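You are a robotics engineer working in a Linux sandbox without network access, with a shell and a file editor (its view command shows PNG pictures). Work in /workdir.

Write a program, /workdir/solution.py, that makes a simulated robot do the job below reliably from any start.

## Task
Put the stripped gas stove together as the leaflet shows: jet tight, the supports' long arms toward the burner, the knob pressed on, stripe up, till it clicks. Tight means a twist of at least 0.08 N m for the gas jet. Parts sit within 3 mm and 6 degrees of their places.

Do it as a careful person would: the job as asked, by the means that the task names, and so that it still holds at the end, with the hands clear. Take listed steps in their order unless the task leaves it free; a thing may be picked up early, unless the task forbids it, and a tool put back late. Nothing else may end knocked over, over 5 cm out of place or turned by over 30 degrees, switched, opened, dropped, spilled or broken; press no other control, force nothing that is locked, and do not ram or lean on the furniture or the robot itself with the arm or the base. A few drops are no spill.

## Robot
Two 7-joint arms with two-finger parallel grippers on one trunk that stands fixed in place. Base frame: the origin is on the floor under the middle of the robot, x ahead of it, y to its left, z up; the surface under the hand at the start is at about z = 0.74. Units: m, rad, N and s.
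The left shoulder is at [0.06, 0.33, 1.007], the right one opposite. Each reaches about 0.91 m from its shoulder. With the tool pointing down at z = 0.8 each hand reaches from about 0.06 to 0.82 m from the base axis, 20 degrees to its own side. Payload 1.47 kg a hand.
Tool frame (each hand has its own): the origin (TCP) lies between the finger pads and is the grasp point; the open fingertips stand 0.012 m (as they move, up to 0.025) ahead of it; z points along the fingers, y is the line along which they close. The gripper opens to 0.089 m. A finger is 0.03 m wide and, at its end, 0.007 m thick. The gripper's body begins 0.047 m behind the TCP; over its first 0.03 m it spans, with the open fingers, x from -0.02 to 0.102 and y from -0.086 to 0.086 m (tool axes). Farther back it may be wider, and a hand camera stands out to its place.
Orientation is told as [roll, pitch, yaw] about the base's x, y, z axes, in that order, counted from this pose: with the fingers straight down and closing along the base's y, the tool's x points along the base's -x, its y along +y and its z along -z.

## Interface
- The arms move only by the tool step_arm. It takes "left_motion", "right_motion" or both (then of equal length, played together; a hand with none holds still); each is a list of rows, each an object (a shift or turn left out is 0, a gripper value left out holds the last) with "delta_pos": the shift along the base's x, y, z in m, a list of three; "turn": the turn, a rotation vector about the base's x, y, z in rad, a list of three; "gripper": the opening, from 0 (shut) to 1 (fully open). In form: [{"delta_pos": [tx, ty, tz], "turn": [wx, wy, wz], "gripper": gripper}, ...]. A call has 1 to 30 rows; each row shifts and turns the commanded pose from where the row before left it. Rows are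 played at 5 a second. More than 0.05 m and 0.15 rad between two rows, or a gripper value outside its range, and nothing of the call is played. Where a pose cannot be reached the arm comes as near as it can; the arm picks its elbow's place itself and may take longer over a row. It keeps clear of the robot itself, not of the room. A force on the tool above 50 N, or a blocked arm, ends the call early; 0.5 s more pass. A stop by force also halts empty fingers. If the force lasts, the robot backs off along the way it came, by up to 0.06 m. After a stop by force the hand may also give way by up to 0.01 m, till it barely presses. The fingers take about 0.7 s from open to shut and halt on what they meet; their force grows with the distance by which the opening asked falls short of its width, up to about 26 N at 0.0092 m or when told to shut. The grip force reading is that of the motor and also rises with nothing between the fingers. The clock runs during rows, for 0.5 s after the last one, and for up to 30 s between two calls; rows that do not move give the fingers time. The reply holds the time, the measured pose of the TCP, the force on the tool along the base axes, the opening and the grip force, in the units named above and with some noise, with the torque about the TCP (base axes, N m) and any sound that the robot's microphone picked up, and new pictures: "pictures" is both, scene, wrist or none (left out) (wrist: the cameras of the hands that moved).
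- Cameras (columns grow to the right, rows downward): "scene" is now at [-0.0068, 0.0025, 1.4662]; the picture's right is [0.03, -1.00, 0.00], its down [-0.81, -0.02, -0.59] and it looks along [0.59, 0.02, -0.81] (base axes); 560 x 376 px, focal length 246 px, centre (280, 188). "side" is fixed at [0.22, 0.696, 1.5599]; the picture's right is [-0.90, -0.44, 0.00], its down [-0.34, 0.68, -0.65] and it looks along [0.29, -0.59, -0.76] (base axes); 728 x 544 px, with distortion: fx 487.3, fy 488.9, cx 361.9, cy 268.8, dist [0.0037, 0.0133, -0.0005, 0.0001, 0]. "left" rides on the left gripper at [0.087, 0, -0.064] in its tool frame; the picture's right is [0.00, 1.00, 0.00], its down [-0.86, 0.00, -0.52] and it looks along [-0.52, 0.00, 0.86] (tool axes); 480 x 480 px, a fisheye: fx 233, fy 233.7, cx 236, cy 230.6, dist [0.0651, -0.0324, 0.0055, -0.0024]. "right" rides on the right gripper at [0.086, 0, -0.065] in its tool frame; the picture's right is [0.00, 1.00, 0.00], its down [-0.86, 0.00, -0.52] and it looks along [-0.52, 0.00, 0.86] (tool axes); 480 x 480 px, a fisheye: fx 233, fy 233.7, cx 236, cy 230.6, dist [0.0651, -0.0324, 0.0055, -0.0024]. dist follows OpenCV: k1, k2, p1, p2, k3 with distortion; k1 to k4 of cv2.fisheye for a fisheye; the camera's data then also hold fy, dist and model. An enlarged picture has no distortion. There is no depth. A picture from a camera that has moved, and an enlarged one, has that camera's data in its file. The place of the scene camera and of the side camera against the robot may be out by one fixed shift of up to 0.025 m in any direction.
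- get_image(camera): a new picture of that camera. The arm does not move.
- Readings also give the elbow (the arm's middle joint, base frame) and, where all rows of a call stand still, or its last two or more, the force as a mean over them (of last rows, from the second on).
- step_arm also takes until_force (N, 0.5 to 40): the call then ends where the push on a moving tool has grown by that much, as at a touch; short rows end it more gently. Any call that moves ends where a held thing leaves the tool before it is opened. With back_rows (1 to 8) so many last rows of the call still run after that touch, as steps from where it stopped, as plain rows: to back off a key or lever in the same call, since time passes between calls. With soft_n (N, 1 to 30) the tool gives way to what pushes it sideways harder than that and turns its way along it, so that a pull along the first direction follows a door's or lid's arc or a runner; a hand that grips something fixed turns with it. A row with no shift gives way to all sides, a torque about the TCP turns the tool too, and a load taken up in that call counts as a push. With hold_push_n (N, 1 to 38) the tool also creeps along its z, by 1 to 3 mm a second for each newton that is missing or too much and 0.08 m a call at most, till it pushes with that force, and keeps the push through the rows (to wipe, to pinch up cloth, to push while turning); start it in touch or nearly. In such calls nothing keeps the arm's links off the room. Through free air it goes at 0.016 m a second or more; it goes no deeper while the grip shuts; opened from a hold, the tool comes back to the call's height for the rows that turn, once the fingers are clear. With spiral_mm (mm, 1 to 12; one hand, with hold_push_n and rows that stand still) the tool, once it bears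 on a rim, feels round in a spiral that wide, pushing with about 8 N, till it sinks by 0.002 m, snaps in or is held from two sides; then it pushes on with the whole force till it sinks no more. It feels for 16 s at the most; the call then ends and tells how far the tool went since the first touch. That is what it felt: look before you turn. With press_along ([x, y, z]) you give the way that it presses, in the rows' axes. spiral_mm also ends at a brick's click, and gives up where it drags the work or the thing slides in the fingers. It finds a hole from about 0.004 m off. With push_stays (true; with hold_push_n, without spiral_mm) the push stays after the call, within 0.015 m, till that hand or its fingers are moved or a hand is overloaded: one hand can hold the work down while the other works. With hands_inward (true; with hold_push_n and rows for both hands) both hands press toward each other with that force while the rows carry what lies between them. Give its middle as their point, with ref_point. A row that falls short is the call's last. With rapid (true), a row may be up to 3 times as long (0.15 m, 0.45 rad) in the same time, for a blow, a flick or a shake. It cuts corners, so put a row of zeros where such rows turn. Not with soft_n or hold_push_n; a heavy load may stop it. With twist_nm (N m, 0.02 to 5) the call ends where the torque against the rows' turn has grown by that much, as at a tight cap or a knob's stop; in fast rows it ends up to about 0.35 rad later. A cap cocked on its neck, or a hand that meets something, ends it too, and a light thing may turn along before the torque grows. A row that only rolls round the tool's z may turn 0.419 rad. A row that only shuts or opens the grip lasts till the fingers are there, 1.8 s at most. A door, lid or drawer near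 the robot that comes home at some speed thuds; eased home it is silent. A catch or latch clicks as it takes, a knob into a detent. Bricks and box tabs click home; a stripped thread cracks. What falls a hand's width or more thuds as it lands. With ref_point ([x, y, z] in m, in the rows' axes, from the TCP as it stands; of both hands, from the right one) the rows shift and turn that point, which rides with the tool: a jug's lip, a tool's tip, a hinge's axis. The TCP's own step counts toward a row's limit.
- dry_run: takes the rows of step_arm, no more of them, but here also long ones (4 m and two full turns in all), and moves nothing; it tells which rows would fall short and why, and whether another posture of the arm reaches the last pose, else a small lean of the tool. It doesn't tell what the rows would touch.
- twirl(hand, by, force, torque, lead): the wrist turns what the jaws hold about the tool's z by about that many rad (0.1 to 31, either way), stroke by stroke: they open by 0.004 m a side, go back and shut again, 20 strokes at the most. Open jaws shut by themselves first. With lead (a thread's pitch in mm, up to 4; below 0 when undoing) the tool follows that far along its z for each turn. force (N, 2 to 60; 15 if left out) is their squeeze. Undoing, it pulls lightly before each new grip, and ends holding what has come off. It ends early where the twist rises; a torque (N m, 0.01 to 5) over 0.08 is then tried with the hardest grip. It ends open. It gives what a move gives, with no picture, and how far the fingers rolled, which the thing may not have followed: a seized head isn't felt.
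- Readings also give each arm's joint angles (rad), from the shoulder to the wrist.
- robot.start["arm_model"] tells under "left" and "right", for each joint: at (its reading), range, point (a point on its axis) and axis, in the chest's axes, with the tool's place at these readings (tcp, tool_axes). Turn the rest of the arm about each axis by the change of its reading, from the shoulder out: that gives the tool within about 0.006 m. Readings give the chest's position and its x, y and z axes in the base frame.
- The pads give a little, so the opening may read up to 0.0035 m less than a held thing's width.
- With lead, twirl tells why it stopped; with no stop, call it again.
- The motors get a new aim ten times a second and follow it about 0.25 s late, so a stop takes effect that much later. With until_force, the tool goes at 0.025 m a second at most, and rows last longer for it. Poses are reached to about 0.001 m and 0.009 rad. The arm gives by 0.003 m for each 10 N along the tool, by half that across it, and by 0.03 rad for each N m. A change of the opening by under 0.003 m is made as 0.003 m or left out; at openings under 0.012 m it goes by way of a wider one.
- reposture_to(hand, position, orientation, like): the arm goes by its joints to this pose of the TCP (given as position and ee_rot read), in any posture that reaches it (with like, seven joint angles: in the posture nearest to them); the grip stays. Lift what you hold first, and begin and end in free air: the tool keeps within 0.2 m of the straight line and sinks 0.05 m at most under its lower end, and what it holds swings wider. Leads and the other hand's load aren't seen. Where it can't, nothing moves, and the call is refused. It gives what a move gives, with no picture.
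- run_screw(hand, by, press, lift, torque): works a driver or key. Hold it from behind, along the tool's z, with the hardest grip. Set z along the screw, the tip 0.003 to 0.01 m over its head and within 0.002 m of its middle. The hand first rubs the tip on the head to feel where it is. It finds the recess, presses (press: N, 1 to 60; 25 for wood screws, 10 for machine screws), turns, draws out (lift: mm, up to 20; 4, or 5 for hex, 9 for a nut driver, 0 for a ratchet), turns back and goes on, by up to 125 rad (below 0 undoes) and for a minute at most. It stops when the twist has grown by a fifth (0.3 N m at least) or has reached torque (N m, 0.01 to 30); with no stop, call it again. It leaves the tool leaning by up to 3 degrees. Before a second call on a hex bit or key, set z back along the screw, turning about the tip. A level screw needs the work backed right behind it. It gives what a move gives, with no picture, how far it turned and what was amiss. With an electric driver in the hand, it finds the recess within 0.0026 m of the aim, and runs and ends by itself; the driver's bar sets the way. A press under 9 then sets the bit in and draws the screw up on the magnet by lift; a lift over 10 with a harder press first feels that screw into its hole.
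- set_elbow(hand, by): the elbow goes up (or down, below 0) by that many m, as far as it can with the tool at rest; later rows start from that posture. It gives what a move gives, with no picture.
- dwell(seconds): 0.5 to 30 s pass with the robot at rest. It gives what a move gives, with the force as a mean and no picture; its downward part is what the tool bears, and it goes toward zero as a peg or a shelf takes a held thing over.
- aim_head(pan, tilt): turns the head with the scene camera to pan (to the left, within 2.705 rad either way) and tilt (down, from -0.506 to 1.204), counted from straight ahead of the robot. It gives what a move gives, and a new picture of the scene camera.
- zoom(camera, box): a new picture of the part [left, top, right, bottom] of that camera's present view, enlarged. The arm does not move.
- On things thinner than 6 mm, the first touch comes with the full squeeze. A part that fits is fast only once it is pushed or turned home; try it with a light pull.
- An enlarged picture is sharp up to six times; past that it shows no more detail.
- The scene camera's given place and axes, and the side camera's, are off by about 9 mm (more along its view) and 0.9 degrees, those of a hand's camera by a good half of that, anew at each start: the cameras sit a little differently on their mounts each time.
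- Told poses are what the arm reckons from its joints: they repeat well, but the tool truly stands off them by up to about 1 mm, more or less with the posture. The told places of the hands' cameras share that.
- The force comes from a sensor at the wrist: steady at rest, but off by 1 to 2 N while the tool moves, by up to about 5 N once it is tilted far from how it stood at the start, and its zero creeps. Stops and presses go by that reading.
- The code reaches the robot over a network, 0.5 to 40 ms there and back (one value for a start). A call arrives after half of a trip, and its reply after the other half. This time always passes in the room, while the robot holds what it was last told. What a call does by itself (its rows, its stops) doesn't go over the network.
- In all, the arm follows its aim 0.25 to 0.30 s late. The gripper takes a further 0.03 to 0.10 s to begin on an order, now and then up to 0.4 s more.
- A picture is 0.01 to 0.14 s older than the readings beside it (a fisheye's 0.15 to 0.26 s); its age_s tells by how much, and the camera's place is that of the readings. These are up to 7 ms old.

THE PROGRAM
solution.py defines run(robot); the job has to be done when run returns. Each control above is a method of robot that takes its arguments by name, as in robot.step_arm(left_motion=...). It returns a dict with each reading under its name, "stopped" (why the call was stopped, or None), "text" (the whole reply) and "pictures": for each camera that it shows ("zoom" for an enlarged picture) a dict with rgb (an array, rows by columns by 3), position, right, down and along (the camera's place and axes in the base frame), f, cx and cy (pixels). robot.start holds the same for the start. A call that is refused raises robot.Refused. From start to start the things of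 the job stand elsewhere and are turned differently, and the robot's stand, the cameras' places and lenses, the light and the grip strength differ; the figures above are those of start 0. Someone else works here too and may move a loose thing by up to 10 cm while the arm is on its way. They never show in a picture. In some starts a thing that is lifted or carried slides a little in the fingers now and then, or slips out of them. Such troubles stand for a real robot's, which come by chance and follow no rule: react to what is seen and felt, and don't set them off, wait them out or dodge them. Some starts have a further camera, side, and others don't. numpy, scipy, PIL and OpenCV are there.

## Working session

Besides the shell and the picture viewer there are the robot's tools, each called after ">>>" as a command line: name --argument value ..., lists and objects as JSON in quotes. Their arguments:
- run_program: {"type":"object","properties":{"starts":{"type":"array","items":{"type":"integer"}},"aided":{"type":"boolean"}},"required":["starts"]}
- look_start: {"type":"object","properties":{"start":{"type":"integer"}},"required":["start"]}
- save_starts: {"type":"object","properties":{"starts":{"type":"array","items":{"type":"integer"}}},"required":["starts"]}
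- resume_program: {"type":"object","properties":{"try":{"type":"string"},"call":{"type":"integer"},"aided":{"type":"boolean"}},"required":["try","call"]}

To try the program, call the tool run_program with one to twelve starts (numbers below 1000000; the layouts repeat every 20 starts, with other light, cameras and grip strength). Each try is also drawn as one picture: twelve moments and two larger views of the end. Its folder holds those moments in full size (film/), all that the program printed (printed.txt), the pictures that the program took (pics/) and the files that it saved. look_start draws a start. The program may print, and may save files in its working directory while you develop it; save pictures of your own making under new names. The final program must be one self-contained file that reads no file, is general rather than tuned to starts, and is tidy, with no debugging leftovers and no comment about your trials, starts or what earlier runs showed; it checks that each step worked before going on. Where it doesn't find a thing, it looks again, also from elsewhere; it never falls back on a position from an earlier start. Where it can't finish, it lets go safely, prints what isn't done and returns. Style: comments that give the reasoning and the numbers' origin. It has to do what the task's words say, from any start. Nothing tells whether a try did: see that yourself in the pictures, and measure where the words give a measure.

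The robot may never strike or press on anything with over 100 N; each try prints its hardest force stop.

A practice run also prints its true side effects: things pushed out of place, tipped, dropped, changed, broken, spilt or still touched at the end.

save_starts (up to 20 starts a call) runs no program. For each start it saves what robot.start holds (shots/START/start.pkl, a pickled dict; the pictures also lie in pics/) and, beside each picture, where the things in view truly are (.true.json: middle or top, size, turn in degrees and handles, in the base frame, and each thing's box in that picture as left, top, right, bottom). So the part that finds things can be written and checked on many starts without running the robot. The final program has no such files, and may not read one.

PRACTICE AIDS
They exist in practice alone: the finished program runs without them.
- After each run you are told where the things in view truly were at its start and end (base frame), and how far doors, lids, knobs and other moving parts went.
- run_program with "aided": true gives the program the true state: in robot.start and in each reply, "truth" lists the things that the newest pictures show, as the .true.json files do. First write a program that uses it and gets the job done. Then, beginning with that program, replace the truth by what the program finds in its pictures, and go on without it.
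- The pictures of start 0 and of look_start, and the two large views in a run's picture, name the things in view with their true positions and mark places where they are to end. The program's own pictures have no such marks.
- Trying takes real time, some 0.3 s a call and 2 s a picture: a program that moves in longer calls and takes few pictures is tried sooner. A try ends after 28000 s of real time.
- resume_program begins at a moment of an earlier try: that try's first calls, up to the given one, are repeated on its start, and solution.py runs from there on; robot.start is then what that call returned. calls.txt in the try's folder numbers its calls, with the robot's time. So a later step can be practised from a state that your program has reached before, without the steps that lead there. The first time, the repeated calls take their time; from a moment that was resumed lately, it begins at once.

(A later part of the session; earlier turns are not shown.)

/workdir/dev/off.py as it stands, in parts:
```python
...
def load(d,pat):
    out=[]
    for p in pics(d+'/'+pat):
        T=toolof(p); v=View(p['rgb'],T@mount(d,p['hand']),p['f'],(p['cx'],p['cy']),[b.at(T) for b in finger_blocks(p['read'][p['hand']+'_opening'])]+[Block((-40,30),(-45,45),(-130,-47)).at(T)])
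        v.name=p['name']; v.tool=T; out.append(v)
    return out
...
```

```bash
cd /workdir; cat dev/h.py dev/h2.py dev/j2.py dev/off.py; cat dev/t13.py; ls runs | tail -30; ls runs/022_start126 | head -50
```

```text
# ---- dev harness: logs, overlays
import pickle,json,time,traceback
np.set_printoptions(suppress=True,linewidth=220,precision=2)
LOG=open('log.txt','w',buffering=1); CNT=[0]; ST={'t':0,'truth':[],'calls':0}
def log(*a): print('[%d %.0f]'%(ST['calls'],ST['t']),*a,file=LOG)
def ps(p): return '(%.1f %.1f %.1f | %.1f %.1f %.1f)'%(*(p[:3,3]*1e3),*np.degrees(Rotation.from_matrix(p[:3,:3]).as_rotvec()))
def kname(shape): return [k for k,v in globals().items() if isinstance(v,Kind) and v.shape is shape][0] if shape is not FINGERS else 'FINGERS'
class Spy:
    def __init__(s,r): s.r=r; s.start=r.start; s.Refused=r.Refused
    def __getattr__(s,n):
        f=getattr(s.r,n)
        def g(**k):
            r=f(**k); ST['calls']+=1; ST['t']=r.get('time',ST['t'])
            if r.get('truth'): ST['truth']=r['truth']
            if n in('zoom','get_image'): return r
            known=[l for l in r['text'].split('\n') if l and not l.startswith(('left','right','time','chest','head'))]
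            if r['stopped'] or known or n in('twirl','reposture_to'): log(n,{a:b for a,b in k.items() if a in('until_force','hold_push_n','by','spiral_mm','hand')},'|',' / '.join(known)[:400])
            return r
        return g
_refine=refine
def refine(shape,pose,views,spread,*a,**k):
    p,sh=_refine(shape,pose,views,spread,*a,**k); n=kname(shape)
    if n=='FINGERS': log('mount share %.2f'%sh); return p,sh
    CNT[0]+=1; tag='%03d_%s'%(CNT[0],n)
    tr=[t for t in ST['truth'] if TN.get(t['name'])==n]; ts=''
    if tr:
        t=min(tr,key=lambda t:np.linalg.norm(np.array(t['centre'])-p[:3,3])); ts='T %s y%s t%s z%s'%(t['centre'],t['yaw'],t['tilt'],t['foot_top_z'][0])
    log(' fit',tag,'%.2f'%sh,ps(p),'d',(p[:3,3]-pose[:3,3])*1e3,ts)
    for i,v in enumerate(views):
        im=v.rgb[...,::-1].copy(); e=placed(p,shape.outline(p,v.eye)); e=e[v.shows(e[:,:3])] if len(e) else e
        for q in v.project(e[:,:3]): cv2.circle(im,tuple(int(round(x*16)) for x in q),14,(0,255,0),-1,cv2.LINE_AA,4)
        cv2.imwrite('o_%s_%d.jpg'%(tag,i),im,[1,90])
    pickle.dump((n,pose,p,spread,a,k,[(cv2.imencode('.png',v.rgb)[1],v.camera,v.focal,v.centre+0.5,[(b.pose,b.half,b.corner) for b in v.cover],np.packbits(v.valid)) for v in views],tr),open('f_%s.pkl'%tag,'wb'))
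    return p,sh
TN={'stripped gas stove':'STOVE','gas jet':'JET','spark igniter':'IGNITER','drip pan':'PAN','burner cup':'CUP','burner crown':'CROWN','burner cap':'CAP','pan support':'SUPPORT','support rack':'RACK','canister bay cover':'COVER','gas knob':'KNOB','leaflet':'LEAFLET'}
def spy(cls,name,after=None):
    f=getattr(cls,name)
    def g(self,*a,**k):
        r=f(self,*a,**k); after(self,r,*a,**k); return r
    setattr(cls,name,g)
def _rel(a,r):
    d=r[0]@a.load.bias; c=apply(d,a.load.thing.kind.shape.middle)-apply(a.load.pose,a.load.thing.kind.shape.middle)
    return '%s rot %s'%(c*1e3,np.degrees(turn_between(a.load.pose,d)))
spy(Hands,'load_in_view',lambda s,r,a,*x:log('  held' if a.load.share else '  bias',a.load.thing.name,'%.2f'%r[1],_rel(a,r),'at',a.load.pose[:3,3]*1e3,'open %.1f'%(a.opening*1e3)))
spy(Arm,'press',lambda a,r,g,*x,**k:log('  press',r,x,'short',(a.pose[:3,3]-g[:3,3])*1e3,'F',a.force,'M',a.moment))
spy(Arm,'grip',lambda a,r,o:log('  grip %.1f -> %.1f'%(o*1e3,a.opening*1e3),'F',a.force))
spy(Bench,'travel',lambda s,r,a,g,**k:log('travel',a.side,a.pose[:3,3]*1e3,'q',a.joints,'err %.1f'%(gap(a.pose,g)[0]*1e3)))
def run(robot):
    robot=Spy(robot)
    try: job(robot)
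    except Exception: log(traceback.format_exc()); print(traceback.format_exc()[-300:])
# ---- dev: wraps the real job
_run=run
def alltruth(robot,B):
    T={}
    for cam in('scene','left','right'):
        for t in robot.get_image(camera=cam).get('truth') or []: T[t['name'],tuple(t['centre'])]=t
    return list(T.values())
def tshort(t): return '%s%s y%s t%s z%s'%(t['name'],t['centre'],t['yaw'],t['tilt'],t['foot_top_z'])
_clear=Job.clear_hands
def clear(self):
    import sys
    e=sys.exc_info()[1]
    if e is not None: log('!!! TROUBLE',repr(e),[(a.side,a.pose[:3,3]*1e3,a.opening) for a in self.arms.values()])
    _clear(self)
    if e is not None:
        for t in alltruth(self.robot,self):
            if t['name'] in TN or 'board' in t['name'] or 'rest' in t['name']: log('     now',tshort(t))
Job.clear_hands=clear
_att=Job.attempt
def att(self,thing,seat,finish=None):
    log('=====',thing.name)
    pickle.dump((ST['calls'],[(t.name,t.pose,t.score,t.fitted,t in self.supports) for t in self.things],{s:a.mount for s,a in self.arms.items()}),open('state_%03d.pkl'%ST['calls'],'wb'))
    r=_att(self,thing,seat,finish)
    if r: log('  result',thing.name,ps(inverse(seat.pose())@thing.pose))
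    return r
Job.attempt=att
spy(Hands,'put',lambda s,r,a,seat,way:log('  seated',a.load.thing.name,ps(inverse(seat.pose())@a.pose@a.load.pose)))
spy(Arm,'lean',lambda a,r,p:log('  lean',a.side,p,a.pose[:3,3]*1e3,'F',a.force-a.zero))
spy(Bench,'vantage',lambda s,r,a,g,t:log('  vantage',t.name,None if r is None else (r[:3,3]-g[:3,3])*1e3))
spy(Job,'look_around',lambda s,r:log('scores',{t.name:round(float(t.score),2) for t in s.things}))
spy(Job,'find',lambda s,r,t:log('found',t.name,t.pose is not None and ps(t.pose),t.score))
def job(robot):
    pickle.dump(robot.start,open('start.pkl','wb'))
    _run(robot)
    for t in alltruth(robot,None):
        if t['name'] in TN: log('END',tshort(t))
"offline: load saved pictures with the program's own classes"
import json,glob,pickle,os,time
for _f in ('a_geom','b_vision','b1_colour','b2_parts'): exec(open('/workdir/src/%s.py'%_f).read())
np.set_printoptions(suppress=True,linewidth=200,precision=2)
def pic(path):
    d=json.load(open(path+'.json')); d['rgb']=cv2.imread(path+'.png')[...,::-1].copy(); d['name']=os.path.basename(path); return d
def pics(pat): return [pic(f[:-4]) for f in sorted(glob.glob(pat+'.png'))]
def toolof(d):
    h=d['hand']; r=d['read']; return frame(Rotation.from_euler('xyz',r[h+'_ee_rot']).as_matrix(),r[h+'_position'])@DOWN
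_m={}
def mount(d,h):
    f=d+'/mount_%s.npy'%h
    if not os.path.exists(f):
        P=pics(d+'/fin_%s_*'%h); np.save(f,find_mount(P[:12])[0])
    return np.load(f)
def load(d,pat):
    out=[]
    for p in pics(d+'/'+pat):
        T=toolof(p); v=View(p['rgb'],T@mount(d,p['hand']),p['f'],(p['cx'],p['cy']),[b.at(T) for b in finger_blocks(p['read'][p['hand']+'_opening'])]+[Block((-40,30),(-45,45),(-130,-47)).at(T)])
        v.name=p['name']; v.tool=T; out.append(v)
    return out
def truthof(d):
    T={}
    for t in pickle.load(open(d+'/start.pkl','rb'))['truth']: T.setdefault(t['name'],[]).append(t)
    return T
def overlay(v,items,sc=1):
    im=cv2.resize(v.rgb[...,::-1].copy(),None,fx=sc,fy=sc,interpolation=cv2.INTER_CUBIC)
    for shape,pose in items:
        e=placed(pose,shape.outline(pose,v.eye)); e=e[v.shows(e[:,:3])]
        for q in v.project(e[:,:3]): cv2.circle(im,tuple(int(round(((a+0.5)*sc-0.5)*16)) for a in q),16,(0,255,0),-1,cv2.LINE_AA,4)
    cv2.putText(im,getattr(v,'name',''),(4,14),0,0.5,(0,0,255),1); return im
def sheet(ims,out='/workdir/view/m.png',cols=4,sc=0.8):
    ims=[cv2.resize(i,(int(480*sc),int(480*sc)),interpolation=cv2.INTER_AREA) for i in ims]
    while len(ims)%cols: ims.append(ims[0]*0)
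    cv2.imwrite(out,np.vstack([np.hstack(ims[r:r+cols]) for r in range(0,len(ims),cols)]))
def fitdims(make,par,free,sets,reaches=(1.5,1,0.6,0.35,0.25),spread=(5e-3,5e-3,1e-5,1e-5,1e-5,0.1)):
    "sets: list of [pose, views]; make(par)->Shape; joint fit of dims (mm) and poses"
    from scipy.optimize import least_squares
    par=dict(par); sp=np.array(spread); dof=np.where(sp>1e-4)[0]
    for reach in reaches:
        sh=make(par); obs=[]
        for k,(pose,views) in enumerate(sets):
            for v in views:
                eye=apply(inverse(pose),v.eye); e=np.vstack([sh.edges]+[b.flanks(eye) for b in sh.flanks]); ok=v.shows(apply(pose,e[:,:3]))
                for b in sh.solids+sh.flanks: ok&=~b.hides(eye,e[:,:3],-0.3*MM)
                if ok.sum()<3: continue
                at,ac,f=v.nearest_edges(placed(pose,e[ok]),max(2,reach*MM/v.pixel(pose[:3,3])))
                obs.append((k,v,eye,np.where(ok)[0][f],at[f],ac[f],ok.sum()))
        def allp(s,eye): return np.vstack([s.edges]+[b.flanks(eye) for b in s.flanks])[:,:3]
        base=[allp(sh,o[2]) for o in obs]; D=[]
        for n in free:
            for eps in (1e-4,-1e-4):
                s2=make({**par,n:par[n]+eps}); d=[allp(s2,o[2]) for o in obs]
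                if all(a.shape==b.shape for a,b in zip(d,base)): break
            D.append([((a-b)/eps)[o[3]] for a,b,o in zip(d,base,obs)])
        base=[b[o[3]] for b,o in zip(base,obs)]; D=[np.stack([d[i] for d in D],-1) for i in range(len(obs))]
        nf=len(free)
        def ps(x):
            o=[]
            for k,(pose,_) in enumerate(sets):
                c=np.zeros(6); c[dof]=x[nf+k*len(dof):nf+(k+1)*len(dof)]*MM
                o.append(frame(origin=pose[:3,3]+c[:3])@turn(c[3:])@frame(pose[:3,:3]))
            return o
        def res(x):
            P=ps(x)
            return np.concatenate([((v.project(apply(P[k],b+d@x[:nf]))-at)*ac).sum(1) for (k,v,_,_,at,ac,_),b,d in zip(obs,base,D)]+[x*0.3])
        r=least_squares(res,np.zeros(nf+len(sets)*len(dof)),loss='cauchy',f_scale=max(0.7,reach*2),max_nfev=10)
        for n,x in zip(free,r.x): par[n]+=x
        for s,p in zip(sets,ps(r.x)): s[0]=p
    e=res(r.x); print('share %.2f med %.2f'%((np.abs(e)<1.5).sum()/sum(o[6] for o in obs),np.median(np.abs(e))),', '.join('%s=%.2f'%(k,par[k]) for k in free))
    return par
def rectify(v,plane,half,c=(0,0),tick=10,gain=1.0):
    "picture of the plane's x (right), y (up), 480 px for 2*half mm"
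    t=(np.arange(480)+0.5)/240*half-half; xx,yy=np.meshgrid(t+c[0],-t+c[1])
    u=v.project(apply(plane,np.stack([xx,yy,0*xx],-1)*MM)).astype(np.float32)
    im=cv2.remap(v.rgb[...,::-1].copy(),u[...,0],u[...,1],cv2.INTER_CUBIC)
    im=(255*(im/255.)**(1/gain)).astype(np.uint8)
    for k in range(-400,401,tick):
        x=int((k-c[0]+half)/half*240); y=int((half-k+c[1])/half*240)
        for j in range(-400,401,tick):
            yj=int((half-j+c[1])/half*240)
            if 0<=x<480 and 0<=yj<480: cv2.circle(im,(x,yj),1,(255,255,0),-1)
        if 0<=x<480: cv2.putText(im,str(k),(x-8,475),0,0.35,(255,0,0),1)
        if 0<=y<480: cv2.putText(im,str(k),(1,y+4),0,0.35,(255,0,0),1)
    cv2.putText(im,v.name,(30,14),0,0.5,(0,0,255),1); return im
UP=turn(X*math.pi/2)
def tpose(T,n,i=0,z=None):
    t=T[n][i]; return flat(*t['centre'][:2],t['foot_top_z'][0] if z is None else z,math.radians(t['yaw']))
def facing(vs,p,d):
    return sorted(vs,key=lambda v:-unit(v.eye-p[:3,3])@(p[:3,:3]@unit(np.array(d,float))))
def handcover(T,op): return [b.at(T) for b in finger_blocks(op)+[Block((-40,32),(-48,48),(-130,-47))]]
def startview(s,h,axes=None,f=300,size=760):
    st=pickle.load(open(f'/workdir/shots/{s}/start.pkl','rb')); p=st['pictures'][h]
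    T=frame(Rotation.from_euler('xyz',st[h+'_ee_rot']).as_matrix(),st[h+'_position'])@DOWN
    cam=frame(np.array([p['right'],p['down'],p['along']]).T,p['position'])
    v=straightened(p,cam,np.array([[0,-1,0],[-1,0,0],[0,0,-1.]]) if axes is None else axes,f,size,handcover(T,OPEN)); v.name='%d %s'%(s,h); return v
NAMES={'stripped gas stove':STOVE,'gas jet':JET,'spark igniter':IGNITER,'drip pan':PAN,'burner cup':CUP,'burner crown':CROWN,'burner cap':CAP,'pan support':SUPPORT,'support rack':RACK,'canister bay cover':COVER,'gas knob':KNOB,'leaflet':LEAFLET}
def truepose(t):
    p=flat(*t['centre'][:2],t['foot_top_z'][0],math.radians(t['yaw'])); n=t['name']
    if n=='stripped gas stove': p=p@shift(-0.021,0.0058)
    if n=='pan support': p=p@shift(0.007)
    if n=='gas knob': p=p@shift(0,0.0135); p[2,3]=t['centre'][2]
    if n=='leaflet': p=p@shift(0,-0.0965)
    return p
def alltruth(s):
    T={}
    for f in sorted(glob.glob(f'/workdir/shots/{s%20}/pics/*.true.json')):
        d=json.load(open(f)); d=d if isinstance(d,list) else d['things']
        for t in d:
            if t['name'] in NAMES: T[t['name'],tuple(t['centre'])]=t
    return [(t['name'],truepose(t)) for t in T.values()]
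NADIR=np.array([[0,-1,0],[-1,0,0],[0,0,-1.]])
def surveyview(d,name,f=260,size=760):
    p=pic(d+'/'+name); T=toolof(p)
    v=straightened(p,T@mount(d,p['hand']),NADIR,f,size,handcover(T,OPEN)); v.name=d[-3:]+name; v.tool=T; return v
def runtruth(d):
    T={}
    for t in pickle.load(open(d+'/allt.pkl','rb'))+pickle.load(open(d+'/start.pkl','rb'))['truth']:
        if t['name'] in NAMES: T[t['name'],tuple(t['centre'])]=t
    return [(t['name'],truepose(t)) for t in T.values()]
def loadfit(f):
    n,pose,p,spread,a,k,vs,tr=pickle.load(open(f,'rb')); views=[]
    for png,cam,fo,c,cov,valid in vs:
        bl=[]
        for bp,h,co in cov:
            b=Block((0,1),(0,1),(0,1)); b.pose,b.half,b.corner=bp,h,co; bl.append(b)
        v=View(cv2.imdecode(png,1),cam,fo,c,bl); v.valid=np.unpackbits(valid)[:v.valid.size].reshape(v.valid.shape).astype(bool); v.name=f.split('/')[-2][-3:]+f.split('/')[-1][1:-4]; views.append(v)
    return dict(kind=n,start=pose,pose=p,views=views,truth=tr,spread=spread)
exec(open('/workdir/dev/off.py').read())
for f in('c_arm','d_bench','e_hands'): exec(open('/workdir/src/%s.py'%f).read())
class Fake: pass
LEAF={0:(.75,.13,-94),1:(.65,.24,-93),2:(.71,.13,-96),3:(.74,.25,-92),5:(.74,.18,-90),6:(.75,.27,-91),7:(.68,.24,-94),8:(.69,.17,-90),9:(.81,.25,-84),4:(.88,.18,-90)}
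for s in range(20):
    r=Fake(); r.start=pickle.load(open(f'/workdir/shots/{s}/start.pkl','rb')); B=Hands(r); N={}
    for a in B.arms.values(): a.joints[6]=0
    for n,p in alltruth(s):
        if n=='leaflet': continue
        t=B.add(n,NAMES[n]); t.pose=p; N.setdefault(n.split()[-1],[]).append(t)
    if s in LEAF: x,y,a=LEAF[s]; B.add('l',LEAFLET).pose=flat(x,y,TABLE,math.radians(a))
    st=N['stove'][0]; out=[]; t0=time.time()
    def do(t,seat):
        c,a,h,g=B.plan(t,t.pose,seat); t.pose=seat.pose()
        out.append('%s %s'%(t.name.split()[-1][:3],'--' if a is None else '%s%d/%d'%(a.side[0]+'*'*(h.cost>0),round(math.degrees(angle_between(g[:3,2],-Z))),c)))
    for n,loc,e in(('jet',shift(z=.030),9),('igniter',shift(.041,0,.022),19),('pan',shift(z=.053),34),('cup',shift(z=.030),39),('crown',shift(z=.0745),7),('cap',shift(z=.0845),6)): do(N[n][0],Seat(st,loc,e))
    sup=sorted(N['support'],key=lambda t:t.pose[0,3]); seats=sorted([Seat(N['pan'][0],sl,13) for sl in SLOTS],key=lambda z:-np.linalg.norm(z.pose()[:2,3]-[.06,-.33]))
    while seats:
        z=seats.pop(0); c,t,way=B.way_to(z,sup,seats); sup.remove(t)
        for k,w in enumerate(way): do(t,w); out[-1]=('>' if k else '')+out[-1][4:]
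    do(N['cover'][0],Seat(st,shift(.1532,0,.070),8)); do(N['knob'][0],Seat(st,shift(.1468,-.133,.0413),11,-Y))
    print(s,' '.join(out),'%.0fs'%(time.time()-t0))
009_start104
009_start105
009_start106
009_start107
009_start108
009_start109
010_start108
011_start108
012_start108
013_start108
014_start108
015_start108
016_start108
017_start108
018_start108
019_start108
020_start108
021_start120
021_start121
021_start122
021_start123
022_start124
022_start125
022_start126
022_start127
022_start128
022_start129
022_start140
022_start141
023_start140
calls.txt
f_001_STOVE.pkl
f_002_LEAFLET.pkl
f_003_PAN.pkl
f_004_COVER.pkl
f_005_RACK.pkl
f_006_CUP.pkl
f_007_CROWN.pkl
f_008_CROWN.pkl
f_009_IGNITER.pkl
f_010_JET.pkl
f_011_KNOB.pkl
f_012_CAP.pkl
f_013_SUPPORT.pkl
f_014_SUPPORT.pkl
f_015_SUPPORT.pkl
f_016_SUPPORT.pkl
f_017_JET.pkl
f_018_JET.pkl
f_019_JET.pkl
f_020_JET.pkl
f_021_JET.pkl
f_022_STOVE.pkl
f_023_JET.pkl
f_024_JET.pkl
f_025_IGNITER.pkl
f_026_IGNITER.pkl
f_027_IGNITER.pkl
f_028_IGNITER.pkl
f_029_STOVE.pkl
f_030_IGNITER.pkl
f_031_IGNITER.pkl
f_032_STOVE.pkl
f_033_PAN.pkl
f_034_PAN.pkl
f_035_PAN.pkl
f_036_PAN.pkl
f_037_STOVE.pkl
f_038_PAN.pkl
f_039_STOVE.pkl
f_040_PAN.pkl
f_041_PAN.pkl
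f_042_PAN.pkl
f_043_PAN.pkl
f_044_PAN.pkl
f_045_PAN.pkl
f_046_CUP.pkl
f_047_CUP.pkl
f_048_CUP.pkl
f_049_CUP.pkl
```

```bash
cd /workdir; cat runs/022_start124/printed.txt | tail -8; grep -n "TROUBLE\|=====\|result\|travel\|didn't" runs/022_start124/log.txt | tail -40 | cut -c1-220
```

```text
Looking again: the support slipped from the fingers.
Looking again: the support doesn't go in.
Looking again: the right hand didn't get there: None.
Stopped: the right hand didn't get there: None. Not done: supports, cover, knob.
211:[300 459] travel right [542.8  63.7 885.3] q [ 0.59  0.6   0.13  1.45 -0.09  1.1  -0.13] err 0.5
235:[328 499]   result support (-1.4 0.2 0.0 | -0.0 0.0 0.0)
236:[328 499] ===== support
239:[333 508] travel right [ 300.2 -449.6 1080.4] q [-0.74 -1.13 -0.    2.67  0.36  1.23 -0.8 ] err 0.6
241:[337 517] travel left [544.1  64.7 917.9] q [ 0.49  0.31  0.01  1.78 -0.    1.04  1.37] err 0.3
250:[349 531] travel left [533.7 151.6 936.3] q [ 0.25  0.15  0.11  1.95 -0.02  1.04 -0.32] err 0.3
252:[354 534] travel left [534.5 192.  886.7] q [ 0.21  0.17  0.08  2.08 -0.02  0.89 -0.41] err 0.4
262:[363 545]   result support (-0.3 -0.5 0.1 | -0.0 -0.0 -0.1)
263:[363 545] ===== support
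266:[368 556] travel left [ 300.2  500.2 1080. ] q [-0.94 -0.98  0.02  2.6   0.45  1.22 -1.02] err 0.3
267:[371 563] travel right [ 770.  -224.1  872.2] q [-0.03  0.98  0.27  0.88 -0.07  1.21 -1.07] err 2.3
276:[380 572] !!! TROUBLE Lost('the support slipped from the fingers') [('left', array([ 300.2,  500.2, 1080. ]), 0.018), ('right', array([ 768. , -224.8,  869.7]), 0.0)]
296:[394 587] travel right [ 300.  -449.8 1080. ] q [-0.71 -1.13 -0.02  2.67  0.34  1.22 -0.78] err 0.2
298:[398 595] travel left [ 503.5  133.4 1079.6] q [ 0.49 -0.32  0.01  2.22 -0.34  0.81  0.69] err 0.6
301:[404 602] travel left [ 300.   499.7 1079.9] q [-0.94 -0.97  0.02  2.6   0.46  1.22 -1.02] err 0.3
303:[408 609] travel right [ 579.6 -227.5 1079.7] q [ 0.22 -0.19  0.01  2.12 -0.18  0.71  0.33] err 0.5
305:[413 613] travel right [ 640.4 -300.1 1079.7] q [ 0.16 -0.03 -0.1   1.95 -0.05  0.7   0.09] err 0.5
307:[418 617] travel right [ 559.6 -149.6 1080.2] q [ 0.28 -0.17  0.12  2.09 -0.26  0.75  0.55] err 0.6
308:[422 622] travel right [ 580.    -1.1 1080.1] q [ 0.41  0.15  0.27  1.7  -0.45  0.92  0.88] err 1.1
310:[427 627] travel right [ 599.8 -226.  1080.7] q [ 0.16 -0.13  0.06  2.05 -0.15  0.71  0.31] err 1.2
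316:[431 627] ===== support
318:[435 636] travel right [ 809.4 -227.8  871.5] q [ 0.19  0.92 -0.02  1.05 -0.2   0.88  0.64] err 0.7
327:[447 651] travel right [545.6 112.  888.1] q [ 0.92  0.72 -0.11  1.28 -0.31  1.16  1.68] err 0.3
329:[452 654] travel right [545.1  73.8 887.4] q [ 0.9   0.61 -0.12  1.47 -0.33  1.07  1.67] err 0.8
384:[518 736] !!! TROUBLE Lost("the support doesn't go in") [('left', array([ 300. ,  499.7, 1079.9]), 0.0888), ('right', array([543. ,  71.6, 870.4]), 0.078)]
387:[527 747] travel right [ 808.9 -227.7  832.2] q [ 0.23  0.94 -0.09  1.15 -0.19  0.73  0.65] err 0.5
409:[541 763] travel right [ 300.3 -449.4 1080.1] q [-0.74 -1.13  0.    2.67  0.36  1.23 -0.8 ] err 0.7
411:[545 771] travel left [ 503.5  133.6 1080.1] q [ 0.5  -0.32  0.    2.22 -0.33  0.8   0.68] err 0.3
414:[551 778] travel left [ 300.3  500.2 1080.5] q [-0.94 -0.97  0.02  2.6   0.46  1.22 -1.02] err 0.6
416:[555 785] travel right [ 580.  -226.3 1079.6] q [ 0.21 -0.19  0.02  2.12 -0.17  0.71  0.33] err 0.7
418:[560 789] travel right [ 640.1 -300.5 1080.1] q [ 0.15 -0.03 -0.09  1.95 -0.05  0.7   0.09] err 0.5
420:[565 793] travel right [ 560.  -149.8 1080.3] q [ 0.27 -0.17  0.13  2.09 -0.26  0.76  0.55] err 0.4
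422:[570 797] travel right [ 580.4    0.5 1079.8] q [ 0.4   0.16  0.28  1.7  -0.46  0.92  0.88] err 0.7
424:[575 801] travel right [ 600.2 -227.2 1079.5] q [ 0.15 -0.13  0.07  2.05 -0.16  0.71  0.31] err 0.5
430:[579 801] ===== support
432:[583 809] travel right [ 842.1 -241.3  870.5] q [ 0.2   0.95 -0.07  1.07 -0.31  0.69  0.73] err 0.5
441:[594 823] !!! TROUBLE Lost("the right hand didn't get there: None") [('left', array([ 300.3,  500.2, 1080.5]), 0.0888), ('right', array([545.7, 112.9, 894. ]), 0.078)]
446:[611 841] travel right [ 843.1 -241.3  830.7] q [ 0.23  1.01 -0.13  1.09 -0.27  0.6   0.73] err 0.9
452:[620 852] travel left [ 300.3  500.2 1080.5] q [-0.94 -0.97  0.01  2.6   0.46  1.22 -1.02] err 0.6
454:[624 860] travel right [ 300.  -449.9 1080.1] q [-0.74 -1.13 -0.    2.67  0.37  1.23 -0.81] err 0.1
```

```bash
cd /workdir; for d in runs/02[12]_*; do echo "== $d: $(grep -c '=====' $d/log.txt) attempts"; grep -h "TROUBLE" $d/log.txt | sed -e 's/array//g' -e 's/  */ /g' | cut -c1-170; done
```

```text
== runs/021_start120: 3 attempts
== runs/021_start121: 3 attempts
== runs/021_start122: 2 attempts
[114 238] !!! TROUBLE Lost("the jet doesn't sit in its place") [('left', ([484.2, 210. , 870.4]), 0.0279), ('right', ([ 300.3, -450. , 1079.8]), 0.0888)]
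== runs/021_start123: 4 attempts
[164 280] !!! TROUBLE Lost('the drip pan slipped from the fingers') [('left', ([590.1, 460.2, 837. ]), 0.0), ('right', ([ 299.9, -449.6, 1080.1]), 0.0888)]
== runs/022_start124: 11 attempts
[380 572] !!! TROUBLE Lost('the support slipped from the fingers') [('left', ([ 300.2, 500.2, 1080. ]), 0.018), ('right', ([ 768. , -224.8, 869.7]), 0.0)]
[518 736] !!! TROUBLE Lost("the support doesn't go in") [('left', ([ 300. , 499.7, 1079.9]), 0.0888), ('right', ([543. , 71.6, 870.4]), 0.078)]
[594 823] !!! TROUBLE Lost("the right hand didn't get there: None") [('left', ([ 300.3, 500.2, 1080.5]), 0.0888), ('right', ([545.7, 112.9, 894. ]), 0.078)]
== runs/022_start125: 13 attempts
[405 613] !!! TROUBLE Lost("the support doesn't go in") [('left', ([423.9, 274.5, 853.5]), 0.0039), ('right', ([ 300.2, -449.9, 1080.4]), 0.0889)]
[625 886] !!! TROUBLE Lost('the knob slipped from the fingers') [('left', ([395.2, -15.9, 918.8]), 0.0), ('right', ([ 300.3, -449.4, 1079.6]), 0.0179)]
== runs/022_start126: 19 attempts
[162 280] !!! TROUBLE Lost('the drip pan slipped from the fingers') [('left', ([585. , 511.5, 898.8]), 0.0076), ('right', ([ 300.3, -450. , 1080. ]), 0.0888)]
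[299 453] !!! TROUBLE Lost('the cap slipped from the fingers') [('left', ([ 483.3, -212. , 903.3]), 0.0), ('right', ([ 299.9, -450.1, 1080.2]), 0.0679)]
[533 760] !!! TROUBLE Lost('the cover has moved') [('left', ([ 299.9, 500.1, 1080.1]), 0.018), ('right', ([541.4, 5.3, 777.5]), 0.0276)]
[576 807] !!! TROUBLE Lost('the cover slipped from the fingers') [('left', ([482. , 27.8, 843.7]), 0.0348), ('right', ([ 300.1, -450. , 1080.4]), 0.0888)]
[688 929] !!! TROUBLE Lost("the cover doesn't go in") [('left', ([534.2, 107. , 850.9]), 0.0559), ('right', ([ 300.1, -450. , 1080.4]), 0.0888)]
[808 1071] !!! TROUBLE Lost("the cover doesn't go in") [('left', ([533.7, 112.9, 854.3]), 0.0559), ('right', ([ 300.1, -450. , 1080.4]), 0.0888)]
== runs/022_start127: 12 attempts
== runs/022_start128: 14 attempts
[365 552] !!! TROUBLE Lost("the support doesn't go in") [('left', ([ 300. , 500.2, 1080.2]), 0.0696), ('right', ([420.3, 231.5, 869.7]), 0.004)]
[602 857] !!! TROUBLE Lost("the support doesn't go in") [('left', ([ 299.9, 500.2, 1080. ]), 0.0888), ('right', ([416.7, 97.1, 863. ]), 0.004)]
[660 922] !!! TROUBLE Lost('the support slipped from the fingers') [('left', ([ 300.2, 500.4, 1080.2]), 0.0888), ('right', ([ 562.5, -224.9, 870.9]), 0.0)]
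[785 1065] !!! TROUBLE Lost("the support doesn't go in") [('left', ([ 299.9, 499.6, 1080. ]), 0.0888), ('right', ([415.3, 95.9, 863.8]), 0.004)]
[844 1135] !!! TROUBLE Lost('the support slipped from the fingers') [('left', ([ 299.8, 500. , 1080. ]), 0.0888), ('right', ([ 602.3, -228.5, 870.9]), 0.0)]
== runs/022_start129: 17 attempts
[430 642] !!! TROUBLE Lost("the support doesn't go in") [('left', ([516.8, 280. , 861.2]), 0.004), ('right', ([ 299.6, -450. , 1079.9]), 0.0182)]
[491 715] !!! TROUBLE Lost("the right hand didn't get there: stopped in row 2 (right hand): the force on the tool passed its limit at 50 N (the readings are from after th
[623 873] !!! TROUBLE Lost("the support doesn't go in") [('left', ([ 299.6, 499.8, 1080. ]), 0.0888), ('right', ([519.9, 145.7, 873.1]), 0.004)]
[755 1062] !!! TROUBLE Lost("the support doesn't go in") [('left', ([ 300.2, 500.4, 1079.7]), 0.0888), ('right', ([521.3, 146.2, 850.4]), 0.004)]
[807 1131] !!! TROUBLE Lost('the fingers met something on their way down to the support') [('left', ([ 299.7, 500.1, 1079.9]), 0.0888), ('right', ([ 754.5, -190.7, 814.1]
[866 1201] !!! TROUBLE Lost('the fingers met something on their way down to the support') [('left', ([ 300. , 500.6, 1080.2]), 0.0888), ('right', ([ 754.5, -192.4, 814.1]
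[925 1268] !!! TROUBLE Lost('the fingers met something on their way down to the support') [('left', ([ 299.9, 500.1, 1080. ]), 0.0888), ('right', ([ 755.2, -191.8, 813.6]
[984 1335] !!! TROUBLE Lost('the fingers met something on their way down to the support') [('left', ([ 300. , 500.2, 1080. ]), 0.0888), ('right', ([ 755.5, -192. , 813.2]
[1043 1404] !!! TROUBLE Lost('the fingers met something on their way down to the support') [('left', ([ 299.8, 500. , 1080.1]), 0.0888), ('right', ([ 756. , -193.1, 813.3
[1102 1472] !!! TROUBLE Lost('the fingers met something on their way down to the support') [('left', ([ 300.1, 499.8, 1080.1]), 0.0888), ('right', ([ 756.7, -192.2, 813.4
== runs/022_start140: 13 attempts
[260 411] !!! TROUBLE Lost('the cap has moved') [('left', ([ 299.9, 500.1, 1080.4]), 0.0705), ('right', ([ 565.4, -392.4, 767.9]), 0.0716)]
== runs/022_start141: 14 attempts
[183 303] !!! TROUBLE Lost('the fingers met something on their way down to the drip pan') [('left', ([503.4, 508.6, 776.5]), 0.0636), ('right', ([ 300.1, -449.6, 1080.4])
```

```bash
cd /workdir; python3 - <<'E'
import pickle,numpy as np
st=pickle.load(open('shots/0/start.pkl','rb'))
m=st['arm_model']['right']
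print(np.round(m['range'],2).tolist()); print(np.round(m['point'],3).tolist()); print(np.round(m['axis'],2).tolist()); print(m['tcp'])
E
cat truth_all.txt | head -24 | cut -c1-200
```

```text
[[-3.05, 3.05], [-2.02, 2.06], [-3.05, 3.05], [-0.05, 3.16], [-3.05, 3.05], [-1.66, 3.11], [-3.05, 3.05]]
[[0.06, -0.33, 0.0], [0.06, -0.33, 0.0], [0.015, -0.512, 0.225], [0.057, -0.492, 0.25], [0.338, -0.291, 0.314], [0.338, -0.291, 0.314], [0.395, -0.241, 0.217]]
[[0.0, 0.0, 1.0], [-0.97, 0.24, 0.0], [-0.15, -0.62, 0.77], [-0.59, 0.68, 0.43], [0.75, 0.66, -0.02], [-0.66, 0.75, 0.0], [0.0, 0.0, -1.0]]
[0.3948, -0.241, 0.0673]
== 0 [0.3867, 0.0627, 1.0719] [0.3949, -0.2407, 1.0742] [0.026, 0.944] [0.0, -0.0, 1.007] ['scene', 'right', 'left', 'side']
   burner cap [0.566, -0.394, 0.748] [0.058, 0.058, 0.017] -78.0 0 [0.74, 0.757] 
   burner crown [0.375, 0.466, 0.756] [0.056, 0.056, 0.016] -95.0 0 [0.748, 0.764] 
   burner cup [0.735, -0.249, 0.766] [0.054, 0.054, 0.051] 24.0 0 [0.74, 0.791] 
   canister bay cover [0.543, -0.129, 0.753] [0.07, 0.261, 0.026] -90.0 0 [0.74, 0.766] 
   drip pan [0.605, 0.433, 0.754] [0.22, 0.22, 0.028] -88.0 0 [0.74, 0.767] 
   gas jet [0.368, 0.381, 0.757] [0.015, 0.015, 0.018] -95.0 0 [0.748, 0.766] 
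   gas knob [0.387, -0.246, 0.768] [0.039, 0.039, 0.029] -70.0 90 [0.749, 0.788] 
   knob rest [0.393, -0.244, 0.746] [0.06, 0.05, 0.013] -70.0 0 [0.74, 0.753] 
   pan support [0.463, -0.253, 0.775] [0.078, 0.004, 0.055] -82.0 0 [0.748, 0.803] 
   pan support [0.503, -0.248, 0.775] [0.078, 0.004, 0.055] -82.0 0 [0.748, 0.803] 
   pan support [0.542, -0.242, 0.775] [0.078, 0.004, 0.055] -82.0 0 [0.748, 0.803] 
   pan support [0.582, -0.237, 0.775] [0.078, 0.004, 0.055] -82.0 0 [0.748, 0.803] 
   spark igniter [0.364, 0.331, 0.78] [0.012, 0.012, 0.065] -95.0 0 [0.748, 0.813] 
   stripped gas stove [0.498, 0.086, 0.779] [0.335, 0.277, 0.078] -174.0 0 [0.74, 0.818] 
   support rack [0.523, -0.252, 0.751] [0.07, 0.156, 0.022] -82.0 0 [0.74, 0.762] 
== 1 [0.3754, 0.1116, 1.0889] [0.3358, -0.2014, 1.1142] [0.222, 0.991] [-0.0001, 0.0, 1.007] ['scene', 'right', 'left', 'side']
   burner cap [0.364, -0.251, 0.748] [0.058, 0.058, 0.017] 148.0 0 [0.74, 0.757] 
   burner crown [0.309, 0.587, 0.756] [0.056, 0.056, 0.016] -87.0 0 [0.748, 0.764] 
   burner cup [0.586, -0.317, 0.766] [0.054, 0.054, 0.051] -8.0 0 [0.74, 0.791] 
   canister bay cover [0.492, -0.045, 0.753] [0.07, 0.261, 0.026] -90.0 0 [0.74, 0.766] 
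   drip pan [0.503, 0.507, 0.754] [0.22, 0.22, 0.028] -90.0 0 [0.74, 0.767] 
   gas jet [0.314, 0.502, 0.757] [0.015, 0.015, 0.018] -87.0 0 [0.748, 0.766] 
   gas knob [0.304, -0.147, 0.768] [0.039, 0.039, 0.029] -87.0 90 [0.749, 0.788] 
```

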